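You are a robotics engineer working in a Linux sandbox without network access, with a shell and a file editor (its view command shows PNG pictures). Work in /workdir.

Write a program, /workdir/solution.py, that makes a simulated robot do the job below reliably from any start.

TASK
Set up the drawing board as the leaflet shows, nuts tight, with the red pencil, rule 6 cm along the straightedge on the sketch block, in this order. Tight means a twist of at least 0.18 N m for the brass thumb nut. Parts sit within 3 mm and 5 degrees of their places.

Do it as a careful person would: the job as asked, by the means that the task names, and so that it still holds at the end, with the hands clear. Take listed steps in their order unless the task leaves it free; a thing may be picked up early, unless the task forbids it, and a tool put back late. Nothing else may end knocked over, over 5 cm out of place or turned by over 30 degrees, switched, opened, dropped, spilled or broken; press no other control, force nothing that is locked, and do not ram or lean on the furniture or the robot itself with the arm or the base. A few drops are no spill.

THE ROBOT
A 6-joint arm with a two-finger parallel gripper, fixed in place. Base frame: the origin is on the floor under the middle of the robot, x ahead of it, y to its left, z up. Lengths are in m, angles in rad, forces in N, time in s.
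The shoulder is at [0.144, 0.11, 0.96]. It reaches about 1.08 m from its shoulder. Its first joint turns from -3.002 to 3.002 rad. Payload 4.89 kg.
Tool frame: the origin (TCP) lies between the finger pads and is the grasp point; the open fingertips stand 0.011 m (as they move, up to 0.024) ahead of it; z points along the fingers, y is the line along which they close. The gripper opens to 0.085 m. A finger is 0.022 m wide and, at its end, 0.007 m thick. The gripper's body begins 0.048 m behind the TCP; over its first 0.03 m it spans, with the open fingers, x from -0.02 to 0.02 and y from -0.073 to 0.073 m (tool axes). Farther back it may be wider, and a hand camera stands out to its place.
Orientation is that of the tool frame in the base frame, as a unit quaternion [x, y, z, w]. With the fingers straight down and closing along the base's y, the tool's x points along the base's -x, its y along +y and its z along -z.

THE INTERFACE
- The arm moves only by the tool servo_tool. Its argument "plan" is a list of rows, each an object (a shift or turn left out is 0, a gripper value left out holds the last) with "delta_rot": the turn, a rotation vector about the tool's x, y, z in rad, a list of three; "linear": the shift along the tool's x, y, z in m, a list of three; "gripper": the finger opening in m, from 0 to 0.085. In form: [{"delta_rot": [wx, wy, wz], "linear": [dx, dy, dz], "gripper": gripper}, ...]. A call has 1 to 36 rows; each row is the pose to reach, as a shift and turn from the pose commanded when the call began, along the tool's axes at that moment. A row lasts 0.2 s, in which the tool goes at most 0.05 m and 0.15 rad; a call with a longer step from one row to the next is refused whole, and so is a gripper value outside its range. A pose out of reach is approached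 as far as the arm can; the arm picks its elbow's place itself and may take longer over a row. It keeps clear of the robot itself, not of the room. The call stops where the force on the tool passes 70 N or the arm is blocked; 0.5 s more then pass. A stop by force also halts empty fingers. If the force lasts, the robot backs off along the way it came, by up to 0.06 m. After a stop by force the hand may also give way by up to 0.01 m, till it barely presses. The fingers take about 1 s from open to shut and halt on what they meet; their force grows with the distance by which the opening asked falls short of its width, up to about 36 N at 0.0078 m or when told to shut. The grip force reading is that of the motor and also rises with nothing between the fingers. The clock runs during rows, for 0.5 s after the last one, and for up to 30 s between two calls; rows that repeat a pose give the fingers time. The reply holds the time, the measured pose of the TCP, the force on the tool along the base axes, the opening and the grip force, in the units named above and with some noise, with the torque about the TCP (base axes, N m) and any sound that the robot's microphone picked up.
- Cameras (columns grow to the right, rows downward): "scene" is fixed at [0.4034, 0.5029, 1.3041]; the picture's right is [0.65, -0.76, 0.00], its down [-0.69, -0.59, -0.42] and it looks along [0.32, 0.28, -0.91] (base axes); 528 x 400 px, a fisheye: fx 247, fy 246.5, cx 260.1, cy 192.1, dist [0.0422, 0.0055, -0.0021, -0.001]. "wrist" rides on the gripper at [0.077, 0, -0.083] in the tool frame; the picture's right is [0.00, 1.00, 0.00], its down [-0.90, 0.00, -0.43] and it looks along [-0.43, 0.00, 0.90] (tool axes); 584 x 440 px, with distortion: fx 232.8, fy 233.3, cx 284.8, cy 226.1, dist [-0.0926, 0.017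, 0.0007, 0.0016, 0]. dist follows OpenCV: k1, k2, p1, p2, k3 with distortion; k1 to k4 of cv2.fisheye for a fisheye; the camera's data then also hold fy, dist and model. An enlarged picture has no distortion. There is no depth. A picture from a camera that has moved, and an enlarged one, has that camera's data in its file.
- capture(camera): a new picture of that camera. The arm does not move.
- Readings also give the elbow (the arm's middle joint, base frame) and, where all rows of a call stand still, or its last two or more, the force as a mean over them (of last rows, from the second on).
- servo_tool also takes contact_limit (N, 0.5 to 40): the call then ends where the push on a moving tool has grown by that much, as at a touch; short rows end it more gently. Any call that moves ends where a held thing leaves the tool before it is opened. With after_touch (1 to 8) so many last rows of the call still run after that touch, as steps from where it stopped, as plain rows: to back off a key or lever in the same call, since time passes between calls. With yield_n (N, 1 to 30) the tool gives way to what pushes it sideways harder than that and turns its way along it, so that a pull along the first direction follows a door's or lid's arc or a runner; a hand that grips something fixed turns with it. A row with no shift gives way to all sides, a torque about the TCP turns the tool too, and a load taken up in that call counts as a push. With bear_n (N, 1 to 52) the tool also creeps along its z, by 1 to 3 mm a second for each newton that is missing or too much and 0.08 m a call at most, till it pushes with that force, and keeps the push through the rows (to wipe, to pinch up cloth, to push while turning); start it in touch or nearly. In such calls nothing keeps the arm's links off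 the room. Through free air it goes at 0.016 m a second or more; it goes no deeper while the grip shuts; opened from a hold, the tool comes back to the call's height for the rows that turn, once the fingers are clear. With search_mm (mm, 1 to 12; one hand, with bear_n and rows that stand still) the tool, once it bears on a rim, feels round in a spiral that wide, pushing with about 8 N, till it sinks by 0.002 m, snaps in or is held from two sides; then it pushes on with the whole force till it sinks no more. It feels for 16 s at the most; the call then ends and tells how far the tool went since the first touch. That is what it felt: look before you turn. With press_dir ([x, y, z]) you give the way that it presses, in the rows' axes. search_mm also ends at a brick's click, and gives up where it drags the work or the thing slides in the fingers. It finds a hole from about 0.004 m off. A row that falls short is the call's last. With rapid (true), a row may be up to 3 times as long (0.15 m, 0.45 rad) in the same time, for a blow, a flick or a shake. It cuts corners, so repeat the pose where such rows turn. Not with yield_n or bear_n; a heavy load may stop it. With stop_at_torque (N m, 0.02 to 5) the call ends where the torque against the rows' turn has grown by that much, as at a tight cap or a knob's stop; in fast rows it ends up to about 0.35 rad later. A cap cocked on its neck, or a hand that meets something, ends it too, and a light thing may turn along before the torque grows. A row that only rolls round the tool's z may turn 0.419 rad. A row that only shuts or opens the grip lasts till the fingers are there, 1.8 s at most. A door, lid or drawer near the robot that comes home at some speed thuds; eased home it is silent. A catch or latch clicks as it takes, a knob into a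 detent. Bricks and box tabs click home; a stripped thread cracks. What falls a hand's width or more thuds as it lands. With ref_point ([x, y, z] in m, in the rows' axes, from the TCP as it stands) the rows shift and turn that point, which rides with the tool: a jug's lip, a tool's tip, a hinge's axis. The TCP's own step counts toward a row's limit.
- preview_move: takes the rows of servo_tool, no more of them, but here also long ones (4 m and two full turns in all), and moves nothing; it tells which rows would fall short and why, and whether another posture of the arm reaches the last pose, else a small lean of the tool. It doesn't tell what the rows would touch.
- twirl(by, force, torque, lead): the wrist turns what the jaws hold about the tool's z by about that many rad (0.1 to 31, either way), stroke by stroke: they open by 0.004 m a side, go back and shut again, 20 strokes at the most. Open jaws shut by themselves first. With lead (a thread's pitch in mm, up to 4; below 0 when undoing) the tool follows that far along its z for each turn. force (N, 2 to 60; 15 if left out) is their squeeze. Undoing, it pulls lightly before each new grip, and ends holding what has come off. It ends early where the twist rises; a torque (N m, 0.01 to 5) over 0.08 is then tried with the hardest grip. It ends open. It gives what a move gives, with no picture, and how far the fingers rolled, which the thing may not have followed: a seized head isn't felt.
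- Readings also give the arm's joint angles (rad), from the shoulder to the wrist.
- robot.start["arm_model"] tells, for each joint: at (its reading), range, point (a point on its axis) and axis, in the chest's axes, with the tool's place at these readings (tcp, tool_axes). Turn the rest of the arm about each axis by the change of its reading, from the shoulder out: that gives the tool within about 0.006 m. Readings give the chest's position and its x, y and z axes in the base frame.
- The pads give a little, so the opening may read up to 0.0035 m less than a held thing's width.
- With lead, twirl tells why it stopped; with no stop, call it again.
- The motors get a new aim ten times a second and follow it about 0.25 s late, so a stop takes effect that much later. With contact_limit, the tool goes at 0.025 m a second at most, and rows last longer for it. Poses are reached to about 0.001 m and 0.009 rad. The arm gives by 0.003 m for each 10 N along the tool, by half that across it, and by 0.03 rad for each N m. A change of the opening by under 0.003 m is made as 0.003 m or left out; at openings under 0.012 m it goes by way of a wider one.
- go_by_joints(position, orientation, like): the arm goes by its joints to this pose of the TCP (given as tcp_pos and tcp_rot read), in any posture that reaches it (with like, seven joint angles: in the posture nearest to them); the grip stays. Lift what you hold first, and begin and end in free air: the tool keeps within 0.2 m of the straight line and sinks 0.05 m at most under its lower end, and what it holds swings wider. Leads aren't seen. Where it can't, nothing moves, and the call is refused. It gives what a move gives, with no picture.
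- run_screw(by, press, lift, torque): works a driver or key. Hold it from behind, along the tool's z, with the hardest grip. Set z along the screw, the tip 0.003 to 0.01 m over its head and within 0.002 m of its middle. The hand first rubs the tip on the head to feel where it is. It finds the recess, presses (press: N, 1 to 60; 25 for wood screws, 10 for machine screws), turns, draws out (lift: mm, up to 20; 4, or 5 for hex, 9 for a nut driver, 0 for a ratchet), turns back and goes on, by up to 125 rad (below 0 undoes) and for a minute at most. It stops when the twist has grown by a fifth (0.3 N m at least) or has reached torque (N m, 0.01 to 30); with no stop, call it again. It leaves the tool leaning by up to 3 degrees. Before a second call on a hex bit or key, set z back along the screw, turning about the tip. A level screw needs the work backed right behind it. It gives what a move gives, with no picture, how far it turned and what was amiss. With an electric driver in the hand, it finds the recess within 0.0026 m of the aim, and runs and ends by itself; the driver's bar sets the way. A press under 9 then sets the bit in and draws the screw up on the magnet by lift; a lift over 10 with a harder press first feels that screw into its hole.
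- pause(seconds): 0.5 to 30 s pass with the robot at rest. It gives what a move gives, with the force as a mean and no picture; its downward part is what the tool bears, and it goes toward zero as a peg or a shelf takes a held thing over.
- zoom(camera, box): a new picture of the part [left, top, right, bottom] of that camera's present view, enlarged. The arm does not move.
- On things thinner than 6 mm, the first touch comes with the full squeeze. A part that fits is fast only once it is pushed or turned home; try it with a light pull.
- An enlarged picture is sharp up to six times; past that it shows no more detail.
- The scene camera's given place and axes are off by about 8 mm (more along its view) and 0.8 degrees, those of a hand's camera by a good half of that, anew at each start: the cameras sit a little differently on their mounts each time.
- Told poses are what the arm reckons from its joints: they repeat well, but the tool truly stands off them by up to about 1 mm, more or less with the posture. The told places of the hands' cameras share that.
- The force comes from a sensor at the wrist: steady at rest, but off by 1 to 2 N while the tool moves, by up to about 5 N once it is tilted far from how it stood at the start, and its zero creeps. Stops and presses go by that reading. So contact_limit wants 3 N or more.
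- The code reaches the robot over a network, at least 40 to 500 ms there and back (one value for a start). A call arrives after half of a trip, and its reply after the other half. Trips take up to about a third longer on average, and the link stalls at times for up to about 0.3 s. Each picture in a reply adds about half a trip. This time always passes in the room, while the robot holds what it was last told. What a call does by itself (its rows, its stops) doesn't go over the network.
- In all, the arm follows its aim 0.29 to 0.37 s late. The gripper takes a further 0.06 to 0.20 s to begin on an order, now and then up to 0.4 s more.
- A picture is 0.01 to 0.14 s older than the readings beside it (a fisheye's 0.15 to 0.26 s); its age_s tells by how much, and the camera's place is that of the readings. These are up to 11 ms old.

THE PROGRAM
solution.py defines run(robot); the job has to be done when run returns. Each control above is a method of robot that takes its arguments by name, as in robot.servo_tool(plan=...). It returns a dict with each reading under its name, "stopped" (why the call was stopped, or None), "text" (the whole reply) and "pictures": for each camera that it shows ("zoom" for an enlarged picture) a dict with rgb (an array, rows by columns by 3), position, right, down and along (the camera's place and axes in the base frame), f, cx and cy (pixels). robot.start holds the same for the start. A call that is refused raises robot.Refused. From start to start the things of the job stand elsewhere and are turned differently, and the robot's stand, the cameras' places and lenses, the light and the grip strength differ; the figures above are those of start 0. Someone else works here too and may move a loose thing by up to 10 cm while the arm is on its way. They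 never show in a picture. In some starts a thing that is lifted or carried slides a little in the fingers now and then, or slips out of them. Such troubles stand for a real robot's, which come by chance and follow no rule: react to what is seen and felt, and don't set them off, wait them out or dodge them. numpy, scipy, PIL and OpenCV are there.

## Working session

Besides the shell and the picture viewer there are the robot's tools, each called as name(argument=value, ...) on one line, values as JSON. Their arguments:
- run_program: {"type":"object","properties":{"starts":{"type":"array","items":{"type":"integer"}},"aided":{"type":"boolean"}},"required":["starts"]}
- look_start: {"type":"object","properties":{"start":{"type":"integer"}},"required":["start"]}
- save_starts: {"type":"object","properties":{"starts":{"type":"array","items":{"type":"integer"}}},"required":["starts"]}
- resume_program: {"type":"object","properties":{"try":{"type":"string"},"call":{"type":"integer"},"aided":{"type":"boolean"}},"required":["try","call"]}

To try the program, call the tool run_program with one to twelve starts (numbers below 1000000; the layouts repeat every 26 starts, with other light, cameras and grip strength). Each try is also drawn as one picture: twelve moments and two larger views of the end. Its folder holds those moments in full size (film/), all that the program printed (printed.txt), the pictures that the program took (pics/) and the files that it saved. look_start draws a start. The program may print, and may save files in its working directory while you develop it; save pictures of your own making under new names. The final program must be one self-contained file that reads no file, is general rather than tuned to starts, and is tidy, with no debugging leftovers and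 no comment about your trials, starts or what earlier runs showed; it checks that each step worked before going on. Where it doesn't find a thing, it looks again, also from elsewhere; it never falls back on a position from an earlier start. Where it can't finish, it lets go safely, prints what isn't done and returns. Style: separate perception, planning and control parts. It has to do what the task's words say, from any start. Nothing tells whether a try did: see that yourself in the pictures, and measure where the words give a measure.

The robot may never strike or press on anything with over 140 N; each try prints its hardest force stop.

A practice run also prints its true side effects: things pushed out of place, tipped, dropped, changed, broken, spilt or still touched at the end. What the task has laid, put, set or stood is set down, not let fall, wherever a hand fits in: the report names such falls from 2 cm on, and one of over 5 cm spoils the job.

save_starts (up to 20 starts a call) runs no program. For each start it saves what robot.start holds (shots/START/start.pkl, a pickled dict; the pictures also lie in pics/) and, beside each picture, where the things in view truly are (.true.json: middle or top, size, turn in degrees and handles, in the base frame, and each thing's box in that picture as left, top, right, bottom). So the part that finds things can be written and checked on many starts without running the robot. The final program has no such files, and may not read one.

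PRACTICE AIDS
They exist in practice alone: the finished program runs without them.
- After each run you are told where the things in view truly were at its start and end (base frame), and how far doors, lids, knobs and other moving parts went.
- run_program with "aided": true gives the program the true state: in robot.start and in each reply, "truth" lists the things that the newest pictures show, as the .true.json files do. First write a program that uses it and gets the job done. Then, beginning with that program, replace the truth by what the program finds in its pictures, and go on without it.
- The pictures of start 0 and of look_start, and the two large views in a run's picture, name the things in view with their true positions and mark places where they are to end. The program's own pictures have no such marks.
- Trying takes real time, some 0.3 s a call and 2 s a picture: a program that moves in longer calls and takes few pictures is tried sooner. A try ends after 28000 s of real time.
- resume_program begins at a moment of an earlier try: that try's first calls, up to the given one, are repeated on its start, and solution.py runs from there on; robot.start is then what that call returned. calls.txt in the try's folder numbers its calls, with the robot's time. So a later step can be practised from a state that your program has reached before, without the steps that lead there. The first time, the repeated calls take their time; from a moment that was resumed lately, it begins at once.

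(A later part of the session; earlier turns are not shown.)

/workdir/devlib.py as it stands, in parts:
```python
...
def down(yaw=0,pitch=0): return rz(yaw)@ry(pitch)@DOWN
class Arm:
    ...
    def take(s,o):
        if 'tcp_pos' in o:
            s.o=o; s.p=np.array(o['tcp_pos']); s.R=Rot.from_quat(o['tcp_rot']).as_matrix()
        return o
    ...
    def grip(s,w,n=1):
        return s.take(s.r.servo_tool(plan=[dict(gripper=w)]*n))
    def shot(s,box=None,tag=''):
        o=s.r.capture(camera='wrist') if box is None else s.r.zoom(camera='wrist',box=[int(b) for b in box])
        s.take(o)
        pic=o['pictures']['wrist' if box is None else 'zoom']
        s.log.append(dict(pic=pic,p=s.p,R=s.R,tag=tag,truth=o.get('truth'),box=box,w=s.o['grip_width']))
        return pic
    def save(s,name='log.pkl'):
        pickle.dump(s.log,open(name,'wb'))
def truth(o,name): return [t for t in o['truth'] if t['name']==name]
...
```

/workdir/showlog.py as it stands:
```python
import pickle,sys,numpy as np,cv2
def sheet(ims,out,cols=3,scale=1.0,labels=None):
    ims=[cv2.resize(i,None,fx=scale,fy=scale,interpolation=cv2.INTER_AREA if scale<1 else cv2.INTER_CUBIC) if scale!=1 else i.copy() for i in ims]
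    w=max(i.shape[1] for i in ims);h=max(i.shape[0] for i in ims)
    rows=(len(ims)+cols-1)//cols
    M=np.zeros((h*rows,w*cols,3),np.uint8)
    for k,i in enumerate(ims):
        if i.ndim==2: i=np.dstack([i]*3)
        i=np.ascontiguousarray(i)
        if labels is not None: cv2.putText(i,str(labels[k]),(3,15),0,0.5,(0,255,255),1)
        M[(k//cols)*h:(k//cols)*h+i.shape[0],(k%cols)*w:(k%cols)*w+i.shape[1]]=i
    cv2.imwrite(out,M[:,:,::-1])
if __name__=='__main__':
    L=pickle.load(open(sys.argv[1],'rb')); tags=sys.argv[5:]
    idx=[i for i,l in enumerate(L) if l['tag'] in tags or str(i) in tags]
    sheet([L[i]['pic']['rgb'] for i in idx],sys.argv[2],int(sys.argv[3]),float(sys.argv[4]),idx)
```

View /workdir/tmp/a.png

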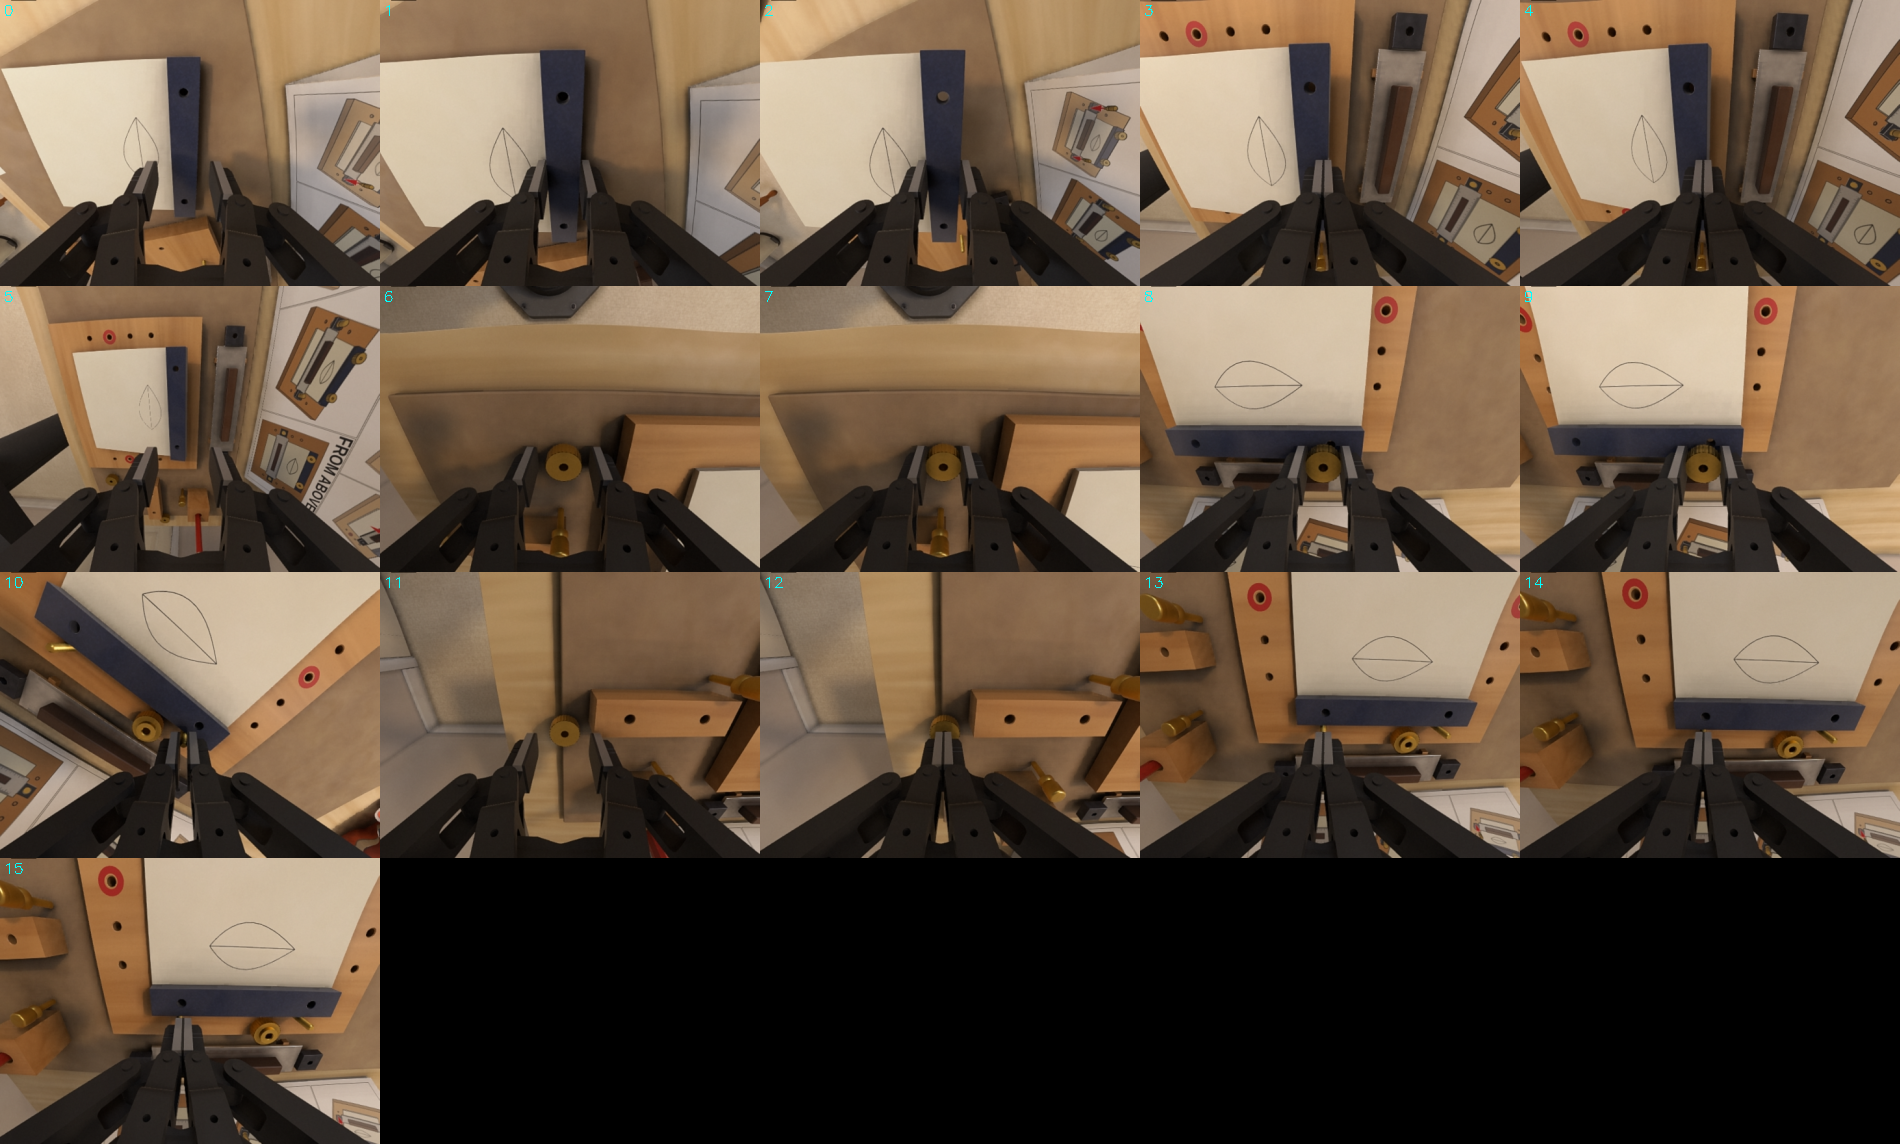

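```bash
cd /workdir; cat >> devlib.py <<'E'
class Arm2(Arm):
    def __init__(s,r):
        super().__init__(r); s.pc=s.p.copy(); s.Rc=s.R.copy(); s.yaw=np.arctan2(-s.R[1,0],-s.R[0,0])
    def sync(s): s.pc=s.p.copy(); s.Rc=s.R.copy(); s.yaw=np.arctan2(-s.R[1,0],-s.R[0,0])
    def go(s,p,yaw=None,step=0.03,smooth=True,free=True,**k):
        yaw=s.yaw if yaw is None else yaw; p=np.array(p,float)
        n=max(1,int(np.ceil((1.5 if smooth else 1)*max(np.linalg.norm(p-s.pc)/step,abs(yaw-s.yaw)/0.14))))
        ts=np.arange(1,n+1)/n
        if smooth: ts=ts*ts*(3-2*ts)
        ps=[(s.pc+(p-s.pc)*t,down(s.yaw+(yaw-s.yaw)*t)) for t in ts]
        s.yaw=yaw
        for j in range(0,n,36):
            ch=ps[j:j+36]
            rows=[dict(linear=list(s.Rc.T@(q-s.pc)),delta_rot=list(Rot.from_matrix(s.Rc.T@R).as_rotvec())) for q,R in ch]
            o=s.take(s.r.servo_tool(plan=rows,**k)); s.pc,s.Rc=ch[-1]
            if o['stopped']: s.sync(); print('STOP',o['stopped'][:80]); break
            if free and not k:
                s.pc=np.clip(s.pc,s.p-0.0006,s.p+0.0006)
                e=np.clip(Rot.from_matrix(s.Rc@s.R.T).as_rotvec(),-0.005,0.005); s.Rc=Rot.from_rotvec(e).as_matrix()@s.R
        return o
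    def show(s,tag,o=None):
        o=o or s.o
        print('##',tag,'|',' | '.join(l[:110] for l in o['text'].split('\n') if not l.startswith(('chest','elbow','joint'))))
E
cat > exp.py <<'E'
def run(robot):
    a=Arm2(robot); T=robot.start
    B=np.array(truth(T,'steel straightedge')[0]['centre'])-[0.157,0,0]; B[2]=0.759
    blk=truth(T,'sketch block')[0]; yw=np.radians(blk['yaw'])
    sp=np.array(blk['centre'])+0.073*np.array([-np.sin(yw),np.cos(yw),0])
    a.go([sp[0],sp[1],0.93],yw); a.grip(0.04)
    a.go([sp[0],sp[1],0.739+0.0065+0.024],step=0.02); a.grip(0); a.show('grip block'); a.shot(tag='v')
    a.go([sp[0],sp[1],0.825],step=0.01); a.take(robot.pause(seconds=1)); a.show('lifted'); a.shot(tag='v')
    p0=a.pc.copy(); p1=np.array([B[0]+0.085,B[1],0.825])
    for t in (0.33,0.66,1):
        o=a.go(p0+(p1-p0)*t,yw+(-np.pi/2-yw)*t,step=0.012); a.show('carry'); a.shot(tag='v')
        if o['stopped']: a.save(); return
    a.go([B[0]+0.085,B[1],0.759+0.028],step=0.003,smooth=False,contact_limit=5); a.show('down'); a.shot(tag='v')
    if a.p[2]>0.795:
        a.take(robot.servo_tool(plan=[{}]*5,bear_n=8,search_mm=4)); a.sync(); a.show('search')
    a.grip(0.04); a.go(a.pc+[0,0,0.1]); a.shot(tag='v')
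    a.save()
E
cat devlib.py exp.py > solution.py
```

```text
(no output)
```

run_program(starts=[8,7,11,34], aided=true)

```text
start 8: the program ran to its end; ended at 33 s after 19 calls; force stops 0; side effects: none; picture: runs/007_start8/film.png
truly, at the start (base frame, m): sketch block middle [0.61, 0.487, 0.747], turned -109.0 degrees; steel straightedge middle [0.722, 0.24, 0.757], turned -90.0 degrees; brass peg middle [0.553, 0.07, 0.761], turned -38.0 degrees; brass peg middle [0.646, 0.04, 0.761], turned -82.0 degrees; brass thumb nut middle [0.49, 0.073, 0.746], turned -112.0 degrees; brass thumb nut middle [0.6, -0.057, 0.746], turned 85.0 degrees; red pencil middle [0.678, 0.02, 0.815], turned -90.0 degrees; beech drawing board middle [0.565, 0.24, 0.762], turned -90.0 degrees; ruling kit board middle [0.6, 0.27, 0.762], turned -90.0 degrees
truly, at the end (base frame, m): sketch block middle [0.577, 0.241, 0.767], turned -90.0 degrees; steel straightedge middle [0.722, 0.24, 0.757], turned -90.0 degrees; brass peg middle [0.553, 0.07, 0.761], turned -38.0 degrees; brass peg middle [0.646, 0.04, 0.761], turned -83.0 degrees; brass thumb nut middle [0.49, 0.073, 0.746], turned -112.0 degrees; brass thumb nut middle [0.6, -0.057, 0.746], turned 85.0 degrees; red pencil middle [0.678, 0.02, 0.815], turned -90.0 degrees; ruling kit board middle [0.6, 0.27, 0.762], turned -90.0 degrees; beech drawing board middle [0.565, 0.24, 0.762], turned -90.0 degrees; drawing board leaflet middle [0.882, 0.283, 0.863], turned -90.0 degrees
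## grip block | time: 12.8 | tcp_pos: [0.679, 0.4633, 0.7693] | tcp_rot: [0.815, 0.58, 0.0, 0.001] | wrist_force: [-0.4, -0.1, 0.4] | mean force: [-0.35, -0.17, 0.92] | ft_torque: [0.05, 0.0, 0.0] | grip_width: 0.0239 | grasp_force: 22.8
## lifted | time: 17.1 | tcp_pos: [0.6793, 0.4632, 0.8246] | tcp_rot: [0.815, 0.58, 0.0, 0.002] | wrist_force: [-0.1, -0.1, -1.7] | mean force: [-0.04, 0.1, -1.78] | ft_torque: [0.0, -0.08, 0.0] | grip_width: 0.0239 | grasp_force: 22.5
## carry | time: 20.1 | tcp_pos: [0.6697, 0.3894, 0.8245] | tcp_rot: [0.781, 0.625, 0.0, -0.001] | wrist_force: [0.1, 1.0, -1.1] | ft_torque: [-0.16, -0.06, -0.01] | grip_width: 0.0239 | grasp_force: 23.0
## carry | time: 23.1 | tcp_pos: [0.6598, 0.316, 0.8245] | tcp_rot: [0.746, 0.666, -0.003, 0.001] | wrist_force: [-0.3, 0.5, -1.0] | ft_torque: [-0.08, -0.09, -0.01] | grip_width: 0.0239 | grasp_force: 22.8
## carry | time: 26.1 | tcp_pos: [0.6496, 0.2402, 0.8253] | tcp_rot: [0.708, 0.706, -0.003, 0.001] | wrist_force: [0.3, 0.7, -1.4] | ft_torque: [-0.11, -0.02, -0.01] | grip_width: 0.0239 | grasp_force: 22.7
STOP stopped in row 13: the force on the tool changed by as much as was asked; the co
## down | time: 29.9 | tcp_pos: [0.6501, 0.2401, 0.7892] | tcp_rot: [0.708, 0.706, 0.001, 0.001] | wrist_force: [-0.3, 0.4, 1.3] | ft_torque: [-0.11, 0.18, -0.01] | grip_width: 0.0239 | grasp_force: 22.0 | stopped in row 13: the force on the tool changed by as much as was asked; the commanded pose now lies on the r

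start 7: the program ran to its end; ended at 34 s after 19 calls; force stops 0; side effects: none; picture: runs/007_start7/film.png
truly, at the start (base frame, m): sketch block middle [0.639, 0.593, 0.747], turned -101.0 degrees; steel straightedge middle [0.772, 0.29, 0.757], turned -90.0 degrees; brass peg middle [0.492, 0.05, 0.761], turned 5.0 degrees; brass peg middle [0.741, 0.036, 0.761], turned 72.0 degrees; brass thumb nut middle [0.742, -0.021, 0.739], turned 142.0 degrees; brass thumb nut middle [0.65, -0.019, 0.741], turned -106.0 degrees; red pencil middle [0.728, 0.07, 0.815], turned -90.0 degrees; beech drawing board middle [0.615, 0.29, 0.762], turned -90.0 degrees; ruling kit board middle [0.65, 0.32, 0.762], turned -90.0 degrees
truly, at the end (base frame, m): sketch block middle [0.627, 0.29, 0.767], turned -90.0 degrees; steel straightedge middle [0.772, 0.29, 0.757], turned -90.0 degrees; brass peg middle [0.492, 0.05, 0.761], turned 5.0 degrees; brass peg middle [0.741, 0.036, 0.761], turned 71.0 degrees; brass thumb nut middle [0.742, -0.021, 0.739], turned 142.0 degrees; brass thumb nut middle [0.65, -0.019, 0.741], turned -106.0 degrees; red pencil middle [0.728, 0.07, 0.815], turned -90.0 degrees; ruling kit board middle [0.65, 0.32, 0.762], turned -90.0 degrees; beech drawing board middle [0.615, 0.29, 0.762], turned -90.0 degrees; drawing board leaflet middle [0.923, 0.327, 0.863], turned -90.0 degrees; casting kit board middle [0.876, 0.33, 0.498], turned -90.0 degrees
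## grip block | time: 11.3 | tcp_pos: [0.7105, 0.5793, 0.7696] | tcp_rot: [0.771, 0.637, 0.001, -0.002] | wrist_force: [-0.4, -0.4, 0.9] | mean force: [0.35, 0.25, 0.59] | ft_torque: [0.03, -0.03, 0.04] | grip_width: 0.0241 | grasp_force: 20.4
## lifted | time: 15.7 | tcp_pos: [0.7111, 0.5797, 0.8248] | tcp_rot: [0.771, 0.637, 0.001, -0.001] | wrist_force: [0.3, 0.5, -1.2] | mean force: [0.25, 0.53, -1.32] | ft_torque: [-0.07, -0.02, -0.01] | grip_width: 0.0241 | grasp_force: 20.7
## carry | time: 19.1 | tcp_pos: [0.7072, 0.484, 0.8253] | tcp_rot: [0.75, 0.662, -0.001, -0.001] | wrist_force: [-0.1, 0.9, -0.9] | ft_torque: [-0.12, -0.09, -0.01] | grip_width: 0.0241 | grasp_force: 20.8
## carry | time: 22.5 | tcp_pos: [0.7037, 0.388, 0.8252] | tcp_rot: [0.731, 0.683, -0.001, -0.002] | wrist_force: [0.5, 0.7, -1.4] | ft_torque: [-0.07, 0.03, -0.01] | grip_width: 0.0241 | grasp_force: 20.5
## carry | time: 26.1 | tcp_pos: [0.7006, 0.2901, 0.825] | tcp_rot: [0.709, 0.705, 0.002, -0.001] | wrist_force: [0.4, 0.4, -0.5] | ft_torque: [-0.04, -0.02, 0.0] | grip_width: 0.0241 | grasp_force: 20.9
STOP stopped in row 13: the force on the tool changed by as much as was asked; the co
## down | time: 29.9 | tcp_pos: [0.7, 0.2903, 0.7894] | tcp_rot: [0.706, 0.708, 0.0, -0.001] | wrist_force: [0.2, 0.0, -0.6] | ft_torque: [0.01, -0.08, 0.01] | grip_width: 0.0241 | grasp_force: 21.0 | stopped in row 13: the force on the tool changed by as much as was asked; the commanded pose now lies on the r

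start 11: the program ran to its end; ended at 34 s after 19 calls; force stops 0; side effects: none; picture: runs/007_start11/film.png
truly, at the start (base frame, m): sketch block middle [0.63, 0.495, 0.747], turned -90.0 degrees; steel straightedge middle [0.772, 0.24, 0.757], turned -90.0 degrees; brass peg middle [0.8, -0.044, 0.761], turned -61.0 degrees; brass peg middle [0.79, -0.004, 0.761], turned -69.0 degrees; brass thumb nut middle [0.583, -0.009, 0.746], turned 13.0 degrees; brass thumb nut middle [0.496, 0.025, 0.746], turned 171.0 degrees; red pencil middle [0.728, 0.02, 0.815], turned -90.0 degrees; beech drawing board middle [0.615, 0.24, 0.762], turned -90.0 degrees
truly, at the end (base frame, m): sketch block middle [0.628, 0.24, 0.767], turned -90.0 degrees; steel straightedge middle [0.772, 0.24, 0.757], turned -90.0 degrees; brass thumb nut middle [0.583, -0.009, 0.746], turned 13.0 degrees; brass thumb nut middle [0.496, 0.025, 0.746], turned 171.0 degrees; red pencil middle [0.728, 0.02, 0.815], turned -90.0 degrees; ruling kit board middle [0.65, 0.27, 0.762], turned -90.0 degrees; beech drawing board middle [0.615, 0.24, 0.762], turned -90.0 degrees; drawing board leaflet middle [0.928, 0.27, 0.863], turned -90.0 degrees; casting kit board middle [0.876, 0.28, 0.498], turned -90.0 degrees
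## grip block | time: 13.2 | tcp_pos: [0.7034, 0.4947, 0.7699] | tcp_rot: [0.707, 0.707, -0.001, 0.0] | wrist_force: [-0.4, -0.1, 0.0] | mean force: [-0.15, 0.04, 0.37] | ft_torque: [0.08, -0.11, 0.05] | grip_width: 0.0239 | grasp_force: 30.9
## lifted | time: 17.5 | tcp_pos: [0.7036, 0.4945, 0.8254] | tcp_rot: [0.707, 0.707, 0.0, 0.0] | wrist_force: [-0.4, -0.3, -1.2] | mean force: [-0.32, -0.39, -1.33] | ft_torque: [0.04, -0.14, 0.0] | grip_width: 0.0239 | grasp_force: 30.4
## carry | time: 20.6 | tcp_pos: [0.7026, 0.4104, 0.8255] | tcp_rot: [0.707, 0.707, 0.0, 0.0] | wrist_force: [-0.1, 0.3, -1.1] | ft_torque: [-0.04, -0.09, 0.0] | grip_width: 0.0239 | grasp_force: 30.7
## carry | time: 23.7 | tcp_pos: [0.7011, 0.3262, 0.8249] | tcp_rot: [0.707, 0.707, 0.0, 0.0] | wrist_force: [-0.2, 0.3, -1.0] | ft_torque: [-0.06, -0.09, 0.0] | grip_width: 0.0239 | grasp_force: 30.5
## carry | time: 26.8 | tcp_pos: [0.6998, 0.2396, 0.8252] | tcp_rot: [0.707, 0.707, 0.0, 0.0] | wrist_force: [-0.4, 0.2, -1.0] | ft_torque: [-0.03, -0.13, 0.03] | grip_width: 0.0239 | grasp_force: 31.2
STOP stopped in row 13: the force on the tool changed by as much as was asked; the co
## down | time: 30.5 | tcp_pos: [0.7006, 0.2399, 0.79] | tcp_rot: [0.707, 0.707, 0.0, 0.0] | wrist_force: [-0.1, -0.4, -0.3] | ft_torque: [0.02, -0.14, 0.05] | grip_width: 0.0239 | grasp_force: 31.0 | stopped in row 13: the force on the tool changed by as much as was asked; the commanded pose now lies on the r

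start 34: the program ran to its end; ended at 36 s after 19 calls; force stops 0; side effects: none; picture: runs/007_start34/film.png
truly, at the start (base frame, m): sketch block middle [0.61, 0.487, 0.747], turned -109.0 degrees; steel straightedge middle [0.722, 0.24, 0.757], turned -90.0 degrees; brass peg middle [0.553, 0.07, 0.761], turned -38.0 degrees; brass peg middle [0.646, 0.04, 0.761], turned -82.0 degrees; brass thumb nut middle [0.49, 0.073, 0.746], turned -112.0 degrees; brass thumb nut middle [0.6, -0.057, 0.746], turned 85.0 degrees; red pencil middle [0.678, 0.02, 0.815], turned -90.0 degrees; beech drawing board middle [0.565, 0.24, 0.762], turned -90.0 degrees; ruling kit board middle [0.6, 0.27, 0.762], turned -90.0 degrees; drawing board leaflet middle [0.882, 0.283, 0.863], turned -90.0 degrees
truly, at the end (base frame, m): sketch block middle [0.577, 0.241, 0.767], turned -90.0 degrees; steel straightedge middle [0.722, 0.24, 0.757], turned -90.0 degrees; brass peg middle [0.646, 0.04, 0.761], turned -83.0 degrees; brass thumb nut middle [0.49, 0.073, 0.746], turned -112.0 degrees; brass thumb nut middle [0.6, -0.057, 0.746], turned 85.0 degrees; red pencil middle [0.678, 0.02, 0.815], turned -90.0 degrees; ruling kit board middle [0.6, 0.27, 0.762], turned -90.0 degrees; beech drawing board middle [0.565, 0.24, 0.762], turned -90.0 degrees; drawing board leaflet middle [0.882, 0.283, 0.863], turned -90.0 degrees; casting kit board middle [0.826, 0.28, 0.498], turned -90.0 degrees
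## grip block | time: 12.0 | tcp_pos: [0.679, 0.4632, 0.7695] | tcp_rot: [0.814, 0.581, -0.001, 0.0] | wrist_force: [-0.1, 0.1, -0.2] | mean force: [-0.45, -0.17, 0.15] | ft_torque: [-0.03, -0.13, 0.0] | grip_width: 0.024 | grasp_force: 24.6
## lifted | time: 16.9 | tcp_pos: [0.679, 0.4634, 0.8252] | tcp_rot: [0.814, 0.581, -0.001, 0.001] | wrist_force: [-0.2, 0.0, -1.6] | mean force: [-0.18, 0.1, -1.75] | ft_torque: [-0.03, -0.1, -0.02] | grip_width: 0.024 | grasp_force: 24.8
## carry | time: 20.7 | tcp_pos: [0.6697, 0.3898, 0.8249] | tcp_rot: [0.781, 0.625, 0.001, -0.001] | wrist_force: [-0.1, 0.2, -1.8] | ft_torque: [-0.05, -0.09, 0.0] | grip_width: 0.024 | grasp_force: 24.9
## carry | time: 24.0 | tcp_pos: [0.6597, 0.316, 0.8254] | tcp_rot: [0.745, 0.667, 0.001, 0.001] | wrist_force: [-0.4, 0.6, -1.3] | ft_torque: [-0.1, -0.11, -0.01] | grip_width: 0.024 | grasp_force: 25.1
## carry | time: 27.4 | tcp_pos: [0.6498, 0.2399, 0.8249] | tcp_rot: [0.708, 0.707, -0.002, 0.002] | wrist_force: [-0.2, 0.5, -1.5] | ft_torque: [-0.07, -0.09, 0.0] | grip_width: 0.024 | grasp_force: 24.5
STOP stopped in row 13: the force on the tool changed by as much as was asked; the co
## down | time: 31.7 | tcp_pos: [0.6504, 0.2404, 0.7893] | tcp_rot: [0.708, 0.707, -0.002, 0.001] | wrist_force: [-0.9, 0.3, 1.4] | ft_torque: [-0.19, 0.01, -0.01] | grip_width: 0.024 | grasp_force: 24.0 | stopped in row 13: the force on the tool changed by as much as was asked; the commanded pose now lies on the r
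```

```bash
cd /workdir; cat > exp.py <<'E'
def run(robot):
    robot.start.update(robot.pause(seconds=0.5))
    a=Arm2(robot)
    B=np.array([0.565,0.24,0.759])
    for c,sy,yw in (((0.49,0.073),1,0),((0.6,-0.057),-1,-np.pi/2)):
        a.go([a.pc[0],a.pc[1],0.93]);a.go([c[0],c[1],0.93],yw); a.go([c[0],c[1],0.739+0.004+0.024],step=0.02); a.grip(0); a.show('grip nut'); a.shot(tag='v')
        a.go([c[0],c[1],0.84],step=0.015); s=B+[0.085,0.055*sy,0]
        a.go([0.55,s[1],0.84],step=0.02);a.go([s[0],s[1],0.82],0,step=0.02); a.shot(tag='v')
        a.go([s[0],s[1],0.80],step=0.002,smooth=False,contact_limit=4); a.show('nut down'); a.shot(tag='v')
        a.take(robot.servo_tool(plan=[{}]*5,bear_n=5)); a.sync(); a.show('bear')
        for k in range(5):
            o=a.take(robot.twirl(by=15,torque=0.3,lead=1.0)); a.sync(); a.show('twirl'); a.shot(tag='v'); print(o['stopped'])
            if o['stopped']: break
        a.grip(0.04); a.go(a.pc+[0,0,0.05]); o=robot.capture(camera='wrist'); print(truth(o,'brass thumb nut'),truth(o,'beech drawing board'))
    a.save()
E
cat devlib.py exp.py > solution.py
```

```text
(no output)
```

resume_program(try="007_start8", call=19, aided=true)

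```text
start 8: the program ran to its end; ended at 743 s after 51 calls; force stops 0; side effects: none; picture: runs/008_start8/film.png
truly, at the start (base frame, m): sketch block middle [0.61, 0.487, 0.747], turned -109.0 degrees; steel straightedge middle [0.722, 0.24, 0.757], turned -90.0 degrees; brass peg middle [0.553, 0.07, 0.761], turned -38.0 degrees; brass peg middle [0.646, 0.04, 0.761], turned -82.0 degrees; brass thumb nut middle [0.49, 0.073, 0.746], turned -112.0 degrees; brass thumb nut middle [0.6, -0.057, 0.746], turned 85.0 degrees; red pencil middle [0.678, 0.02, 0.815], turned -90.0 degrees; beech drawing board middle [0.565, 0.24, 0.762], turned -90.0 degrees; ruling kit board middle [0.6, 0.27, 0.762], turned -90.0 degrees
truly, at the end (base frame, m): sketch block middle [0.577, 0.241, 0.767], turned -90.0 degrees; steel straightedge middle [0.722, 0.24, 0.757], turned -90.0 degrees; brass peg middle [0.553, 0.07, 0.761], turned -38.0 degrees; brass peg middle [0.646, 0.04, 0.761], turned -83.0 degrees; brass thumb nut middle [0.65, 0.295, 0.782], turned -132.0 degrees; brass thumb nut middle [0.65, 0.185, 0.782], turned 149.0 degrees; red pencil middle [0.678, 0.018, 0.815], turned -90.0 degrees; ruling kit board middle [0.6, 0.27, 0.762], turned -90.0 degrees; beech drawing board middle [0.565, 0.24, 0.762], turned -90.0 degrees; drawing board leaflet middle [0.882, 0.283, 0.863], turned -90.0 degrees
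## nut down | time: 411.1 | tcp_pos: [0.6501, 0.185, 0.8091] | tcp_rot: [0.001, 1.0, 0.0, 0.0] | wrist_force: [-0.2, 0.3, 0.5] | ft_torque: [-0.05, 0.01, 0.01] | grip_width: 0.0256 | grasp_force: 22.3 | stopped in row 8: the force on the tool changed by as much as was asked; the commanded pose now lies on the ro
## bear | time: 413.0 | tcp_pos: [0.6501, 0.1851, 0.8091] | tcp_rot: [0.0, 1.0, -0.001, 0.0] | wrist_force: [-0.9, 0.3, 5.4] | mean force: [-0.66, 0.33, 4.07] | ft_torque: [-0.11, 0.08, 0.02] | grip_width: 0.0256 | grasp_force: 23.1
## twirl | time: 467.2 | tcp_pos: [0.6499, 0.1852, 0.8085] | tcp_rot: [0.936, 0.351, -0.001, 0.005] | wrist_force: [0.3, 0.4, -0.3] | mean force: [0.29, 0.3, -0.17] | ft_torque: [-0.04, 0.05, 0.0] | grip_width: 0.0389 | grasp_force: 0.1 | fingers rolled: 14.992 | strokes: 6
None
## twirl | time: 530.9 | tcp_pos: [0.6503, 0.1853, 0.8077] | tcp_rot: [0.756, 0.654, -0.007, 0.001] | wrist_force: [0.1, 0.4, 0.1] | mean force: [0.16, 0.32, -0.02] | ft_torque: [-0.06, 0.02, -0.01] | grip_width: 0.0389 | grasp_force: 0.0 | fingers rolled: 14.992 | strokes: 6
None
## twirl | time: 596.4 | tcp_pos: [0.6503, 0.1851, 0.8062] | tcp_rot: [0.783, 0.622, -0.012, -0.001] | wrist_force: [0.1, 0.5, 0.1] | mean force: [0.19, 0.61, 0.21] | ft_torque: [-0.07, 0.01, -0.02] | grip_width: 0.0383 | grasp_force: 0.1 | fingers rolled: 12.636 | strokes: 6
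None
## twirl | time: 665.8 | tcp_pos: [0.6502, 0.1853, 0.8054] | tcp_rot: [0.503, 0.864, -0.006, -0.009] | wrist_force: [0.0, 0.7, 0.5] | mean force: [0.01, 0.58, 0.29] | ft_torque: [-0.1, -0.03, 0.0] | grip_width: 0.038 | grasp_force: 0.1 | fingers rolled: 14.992 | strokes: 6
None
## twirl | time: 740.4 | tcp_pos: [0.6499, 0.1851, 0.8052] | tcp_rot: [0.165, 0.986, 0.001, -0.01] | wrist_force: [0.6, 0.6, 0.6] | mean force: [0.41, 0.54, 0.4] | ft_torque: [-0.07, 0.06, 0.0] | grip_width: 0.0396 | grasp_force: 0.0 | fingers rolled: 8.674 | strokes: 9 | stopped: the twist at the wrist rose to the torque asked for
the twist at the wrist rose to the torque asked for
[{'name': 'brass thumb nut', 'centre': [0.65, 0.295, 0.782], 'size': [0.026, 0.026, 0.015], 'yaw': -132.0, 'tilt': 0, 'foot_top_z': [0.775, 0.79]}, {'name': 'brass thumb nut', 'centre': [0.65, 0.185, 0.782], 'size': [0.026, 0.026, 0.015], 'yaw': 149.0, 'tilt': 0, 'foot_top_z': [0.775, 0.79]}] [{'name': 'beech drawing board', 'centre': [0.565, 0.24, 0.762], 'size': [0.25, 0.22, 0.047], 'yaw': -90.0, 'tilt': 0, 'foot_top_z': [0.739, 0.786]}]
```

```bash
cd /workdir; cut -c1-420 runs/008_start8/printed.txt | head -22; ls runs/008_start8;  python3 showlog.py runs/008_start8/log.pkl tmp/a.png 4 0.7 v
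```

```text
## grip nut | time: 45.1 | tcp_pos: [0.4898, 0.073, 0.7678] | tcp_rot: [-0.001, 1.0, 0.0, -0.001] | wrist_force: [0.2, -0.3, 0.7] | mean force: [0.04, -0.13, 0.58] | ft_torque: [0.04, 0.03, 0.0] | grip_width: 0.0256 | grasp_force: 23.0
STOP stopped in row 7: the force on the tool changed by as much as was asked; the com
## nut down | time: 56.7 | tcp_pos: [0.6496, 0.295, 0.8099] | tcp_rot: [-0.001, 1.0, 0.0, -0.001] | wrist_force: [-0.1, -0.1, 0.6] | ft_torque: [-0.02, -0.04, 0.0] | grip_width: 0.0252 | grasp_force: 22.4 | stopped in row 7: the force on the tool changed by as much as was asked; the commanded pose now lies on the ro
## bear | time: 58.7 | tcp_pos: [0.6496, 0.295, 0.8099] | tcp_rot: [0.0, 1.0, -0.001, 0.0] | wrist_force: [-1.4, -0.3, 4.9] | mean force: [-1.13, -0.29, 4.01] | ft_torque: [-0.06, -0.02, 0.0] | grip_width: 0.0252 | grasp_force: 22.6
## twirl | time: 113.2 | tcp_pos: [0.6499, 0.2949, 0.8075] | tcp_rot: [0.935, 0.353, 0.003, -0.004] | wrist_force: [0.2, 0.0, 0.0] | mean force: [0.03, 0.05, -0.01] | ft_torque: [0.01, 0.03, -0.01] | grip_width: 0.0383 | grasp_force: 0.0 | fingers rolled: 14.992 | strokes: 6
None
## twirl | time: 176.9 | tcp_pos: [0.6498, 0.2948, 0.8048] | tcp_rot: [0.754, 0.657, 0.01, -0.001] | wrist_force: [-0.1, 0.3, 0.3] | mean force: [-0.23, 0.23, 0.26] | ft_torque: [-0.04, -0.01, -0.02] | grip_width: 0.0383 | grasp_force: 0.1 | fingers rolled: 14.992 | strokes: 6
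None
## twirl | time: 242.7 | tcp_pos: [0.6493, 0.2953, 0.8035] | tcp_rot: [0.46, 0.888, 0.011, 0.003] | wrist_force: [0.0, 0.1, -0.2] | mean force: [-0.02, 0.43, -0.08] | ft_torque: [-0.04, -0.02, -0.01] | grip_width: 0.0383 | grasp_force: 0.0 | fingers rolled: 12.863 | strokes: 6
None
## twirl | time: 315.8 | tcp_pos: [0.6492, 0.2953, 0.8024] | tcp_rot: [0.295, 0.955, 0.009, 0.01] | wrist_force: [0.4, 0.1, 0.6] | mean force: [0.3, 0.04, 0.27] | ft_torque: [-0.01, 0.06, -0.01] | grip_width: 0.0389 | grasp_force: 0.1 | fingers rolled: 9.006 | strokes: 8
None
## twirl | time: 381.9 | tcp_pos: [0.6496, 0.2952, 0.8015] | tcp_rot: [-0.496, 0.868, -0.001, 0.011] | wrist_force: [0.4, 0.5, 0.2] | mean force: [0.35, 0.43, 0.38] | ft_torque: [-0.06, 0.06, -0.02] | grip_width: 0.0389 | grasp_force: 0.1 | fingers rolled: 8.779 | strokes: 8 | stopped: the twist at the wrist rose to the torque asked for
the twist at the wrist rose to the torque asked for
[{'name': 'brass thumb nut', 'centre': [0.65, 0.295, 0.782], 'size': [0.026, 0.026, 0.015], 'yaw': -132.0, 'tilt': 0, 'foot_top_z': [0.775, 0.79]}, {'name': 'brass thumb nut', 'centre': [0.6, -0.057, 0.746], 'size': [0.026, 0.026, 0.015], 'yaw': 85.0, 'tilt': 0, 'foot_top_z': [0.739, 0.754]}] [{'name': 'beech drawing board', 'centre': [0.565, 0.24, 0.762], 'size': [0.25, 0.22, 0.047], 'yaw': -90.0, 'tilt': 0, 'foot_t
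## grip nut | time: 397.4 | tcp_pos: [0.6, -0.0567, 0.7673] | tcp_rot: [0.707, 0.707, 0.001, 0.001] | wrist_force: [0.4, 0.4, 0.9] | mean force: [0.3, 0.42, 0.84] | ft_torque: [-0.05, 0.01, 0.0] | grip_width: 0.0259 | grasp_force: 23.5
STOP stopped in row 8: the force on the tool changed by as much as was asked; the com
## nut down | time: 411.1 | tcp_pos: [0.6501, 0.185, 0.8091] | tcp_rot: [0.001, 1.0, 0.0, 0.0] | wrist_force: [-0.2, 0.3, 0.5] | ft_torque: [-0.05, 0.01, 0.01] | grip_width: 0.0256 | grasp_force: 22.3 | stopped in row 8: the force on the tool changed by as much as was asked; the commanded pose now lies on the ro
## bear | time: 413.0 | tcp_pos: [0.6501, 0.1851, 0.8091] | tcp_rot: [0.0, 1.0, -0.001, 0.0] | wrist_force: [-0.9, 0.3, 5.4] | mean force: [-0.66, 0.33, 4.07] | ft_torque: [-0.11, 0.08, 0.02] | grip_width: 0.0256 | grasp_force: 23.1
## twirl | time: 467.2 | tcp_pos: [0.6499, 0.1852, 0.8085] | tcp_rot: [0.936, 0.351, -0.001, 0.005] | wrist_force: [0.3, 0.4, -0.3] | mean force: [0.29, 0.3, -0.17] | ft_torque: [-0.04, 0.05, 0.0] | grip_width: 0.0389 | grasp_force: 0.1 | fingers rolled: 14.992 | strokes: 6
None
## twirl | time: 530.9 | tcp_pos: [0.6503, 0.1853, 0.8077] | tcp_rot: [0.756, 0.654, -0.007, 0.001] | wrist_force: [0.1, 0.4, 0.1] | mean force: [0.16, 0.32, -0.02] | ft_torque: [-0.06, 0.02, -0.01] | grip_width: 0.0389 | grasp_force: 0.0 | fingers rolled: 14.992 | strokes: 6
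calls.txt
film
film.png
log.pkl
pics
printed.txt
solution.py
```

View /workdir/tmp/a.png

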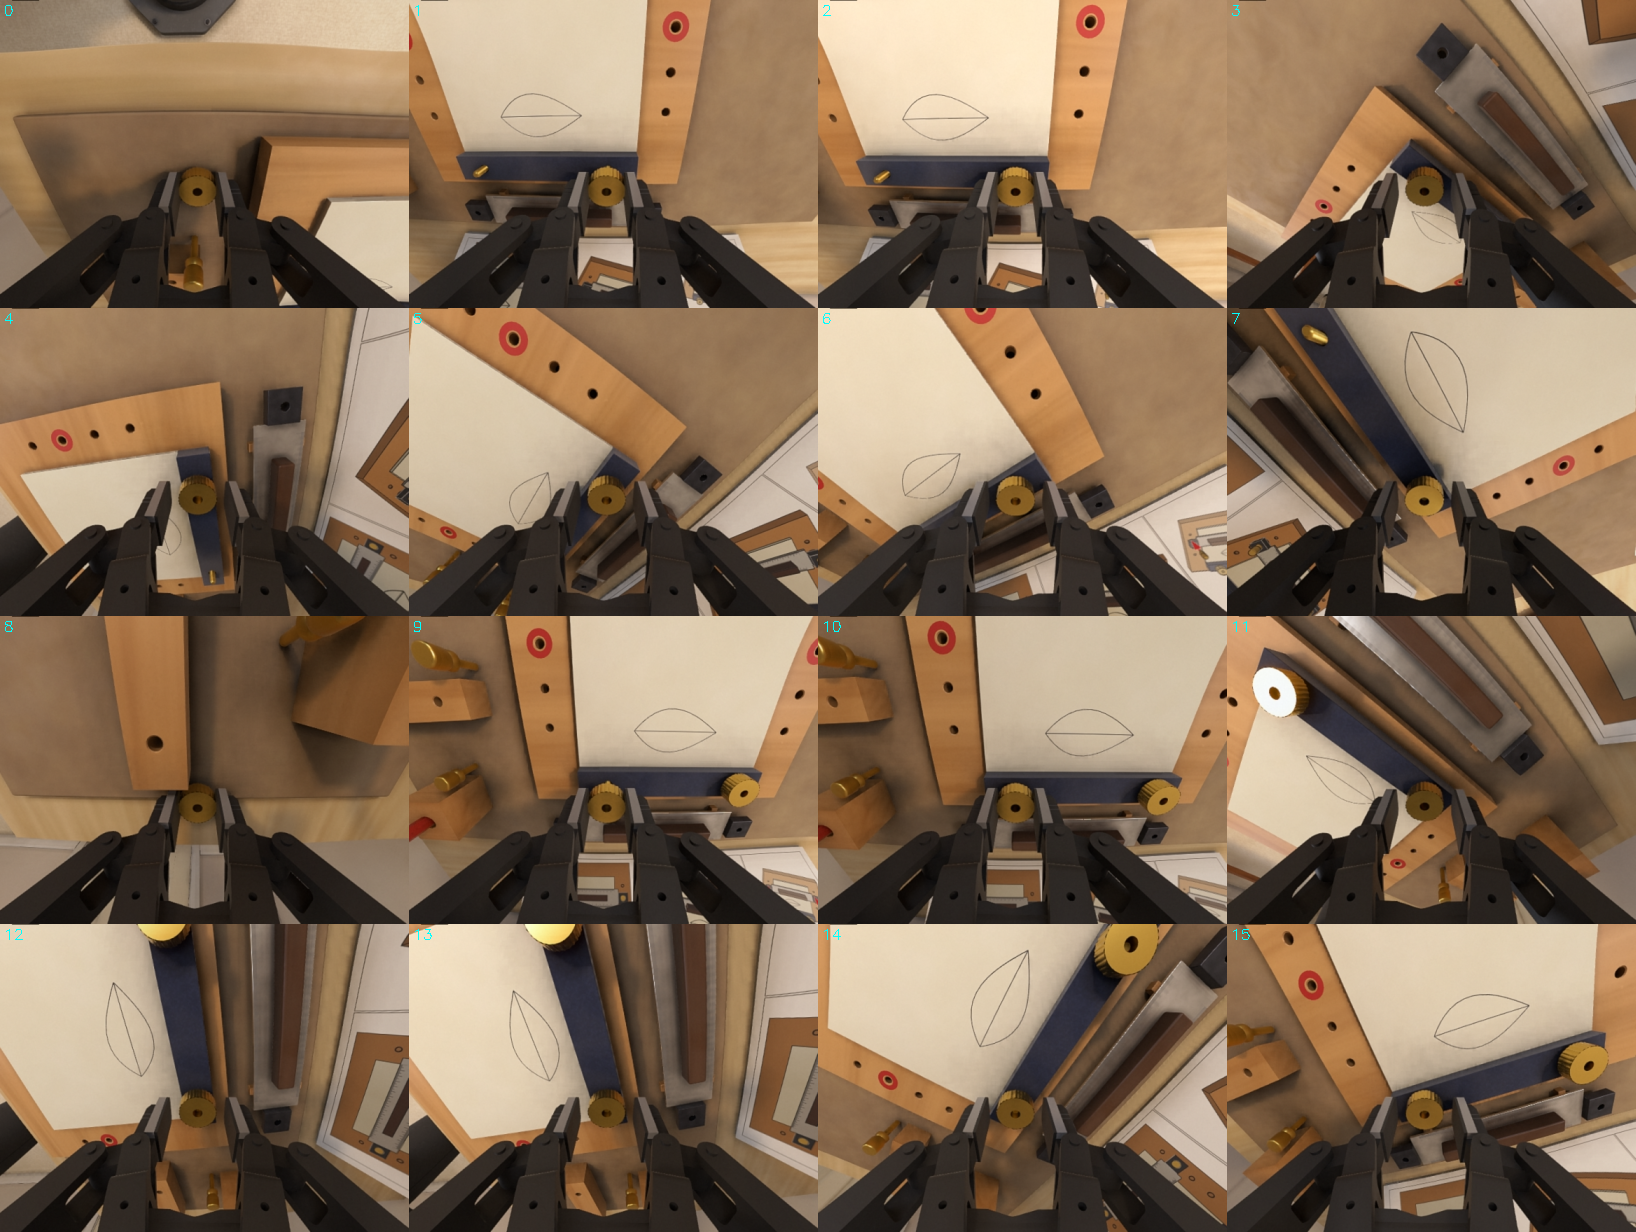

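```bash
cd /workdir; for d in runs/*; do echo $d $(stat -c '%y' $d | cut -c12-19) $(stat -c '%y' $d/printed.txt | cut -c12-19) $(stat -c '%w' $d | cut -c12-19); done; cat runs/008_start8/calls.txt | tail -34 | tr '\n' ';'
```

```text
runs/001_start0 06:45:51 06:45:45 06:45:34
runs/003_start0 06:51:49 06:51:40 06:51:18
runs/004_start0 06:56:17 06:56:04 06:53:53
runs/005_start6 07:00:53 07:00:32 06:58:59
runs/006_start8 07:07:11 07:06:51 07:02:21
runs/007_start11 07:09:31 07:09:05 07:08:15
runs/007_start34 07:09:43 07:09:14 07:08:20
runs/007_start7 07:09:36 07:09:18 07:08:18
runs/007_start8 07:09:36 07:09:08 07:08:18
runs/008_start8 07:28:58 07:28:33 07:10:25
37 242.7 s twirl;38 242.8 s capture;39 315.8 s twirl;40 315.9 s capture;41 381.9 s twirl;42 382.0 s capture;43 383.0 s servo_tool;44 384.4 s servo_tool;45 384.5 s capture;46 386.2 s servo_tool;47 392.6 s servo_tool;48 396.0 s servo_tool;49 397.4 s servo_tool;50 397.5 s capture;51 399.9 s servo_tool;52 404.5 s servo_tool;53 408.7 s servo_tool;54 408.8 s capture;55 411.1 s servo_tool;56 411.2 s capture;57 413.0 s servo_tool;58 467.2 s twirl;59 467.4 s capture;60 530.9 s twirl;61 531.0 s capture;62 596.4 s twirl;63 596.5 s capture;64 665.8 s twirl;65 665.9 s capture;66 740.4 s twirl;67 740.5 s capture;68 741.6 s servo_tool;69 743.0 s servo_tool;70 743.1 s capture;
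```

```bash
cd /workdir; cat > exp.py <<'E'
def run(robot):
    robot.start.update(robot.pause(seconds=0.5))
    a=Arm2(robot)
    B=np.array([0.565,0.24,0.759])
    se=B+[0.157,0,0]
    a.go([se[0],se[1],0.85],-np.pi/2); a.grip(0.03); a.go([se[0],se[1],0.747+0.006+0.024],step=0.02); a.grip(0); a.show('grip se'); a.shot(tag='v')
    a.go([se[0],se[1],0.835],step=0.015); a.take(robot.pause(seconds=0.6)); a.show('lift')
    a.go([B[0]-0.02,B[1],0.835],step=0.015); a.go([B[0]-0.02,B[1],0.80],step=0.015);a.shot(tag='v')
    a.go([B[0]-0.02,B[1],0.79],step=0.002,smooth=False,contact_limit=4); a.show('se down'); a.shot(tag='v')
    a.grip(0.03); a.go(a.pc+[0,0,0.07]); a.shot(tag='v')
    c=(0.553,0.07)
    a.go([c[0],c[1],0.86],0); a.go([c[0],c[1],0.739+0.031+0.024],step=0.02); a.shot(tag='v'); a.grip(0); a.show('grip peg'); a.shot(tag='v'); a.shot([232,200,342,330],tag='v')
    a.go([c[0],c[1],0.86],step=0.015); s=B+[-0.02,0.103,0]
    a.go([s[0],s[1],0.86],step=0.02); a.go([s[0],s[1],0.774+0.055+0.004],step=0.02); a.shot(tag='v'); a.shot([232,200,342,330],tag='v')
    a.go([s[0],s[1],0.80],step=0.002,smooth=False,contact_limit=4); a.show('peg down'); a.shot(tag='v')
    a.take(robot.servo_tool(plan=[{}]*5,bear_n=10,search_mm=2)); a.sync(); a.show('bear'); a.shot(tag='v')
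    a.grip(0.03); a.go(a.pc+[0,0,0.13]); o=robot.capture(camera='wrist'); print(truth(o,'brass peg'),truth(o,'steel straightedge'))
    c=(0.678,0.018)
    a.go([c[0],c[1],0.94]); a.go([c[0],c[1],0.850],step=0.02); a.shot(tag='v'); a.grip(0); a.show('grip pen'); a.shot(tag='v')
    a.go([c[0],c[1],0.93],step=0.015); a.shot(tag='v'); a.shot([232,150,342,330],tag='v')
    s=B+[-0.02-0.022-0.002,-0.03,0]
    a.go([s[0],s[1],0.93],step=0.02); a.go([s[0],s[1],0.88],step=0.02); a.shot(tag='v'); a.shot([232,130,342,260],tag='v')
    a.go([s[0],s[1],0.865],step=0.001,smooth=False,contact_limit=3); a.show('pen down'); a.shot(tag='v'); a.shot([232,130,342,260],tag='v')
    for k in range(3):
        o=a.take(robot.servo_tool(plan=[dict(linear=[0,0.002*i,0]) for i in range(1,11)],bear_n=[2,3,5][k])); a.show('draw'); a.shot([190,130,342,260],tag='v')
    a.sync(); a.go(a.pc+[0,0,0.03]); a.shot([190,100,342,230],tag='v'); o=robot.capture(camera='wrist'); print(o['truth'])
    a.save()
E
cat devlib.py exp.py > solution.py
```

```text
(no output)
```

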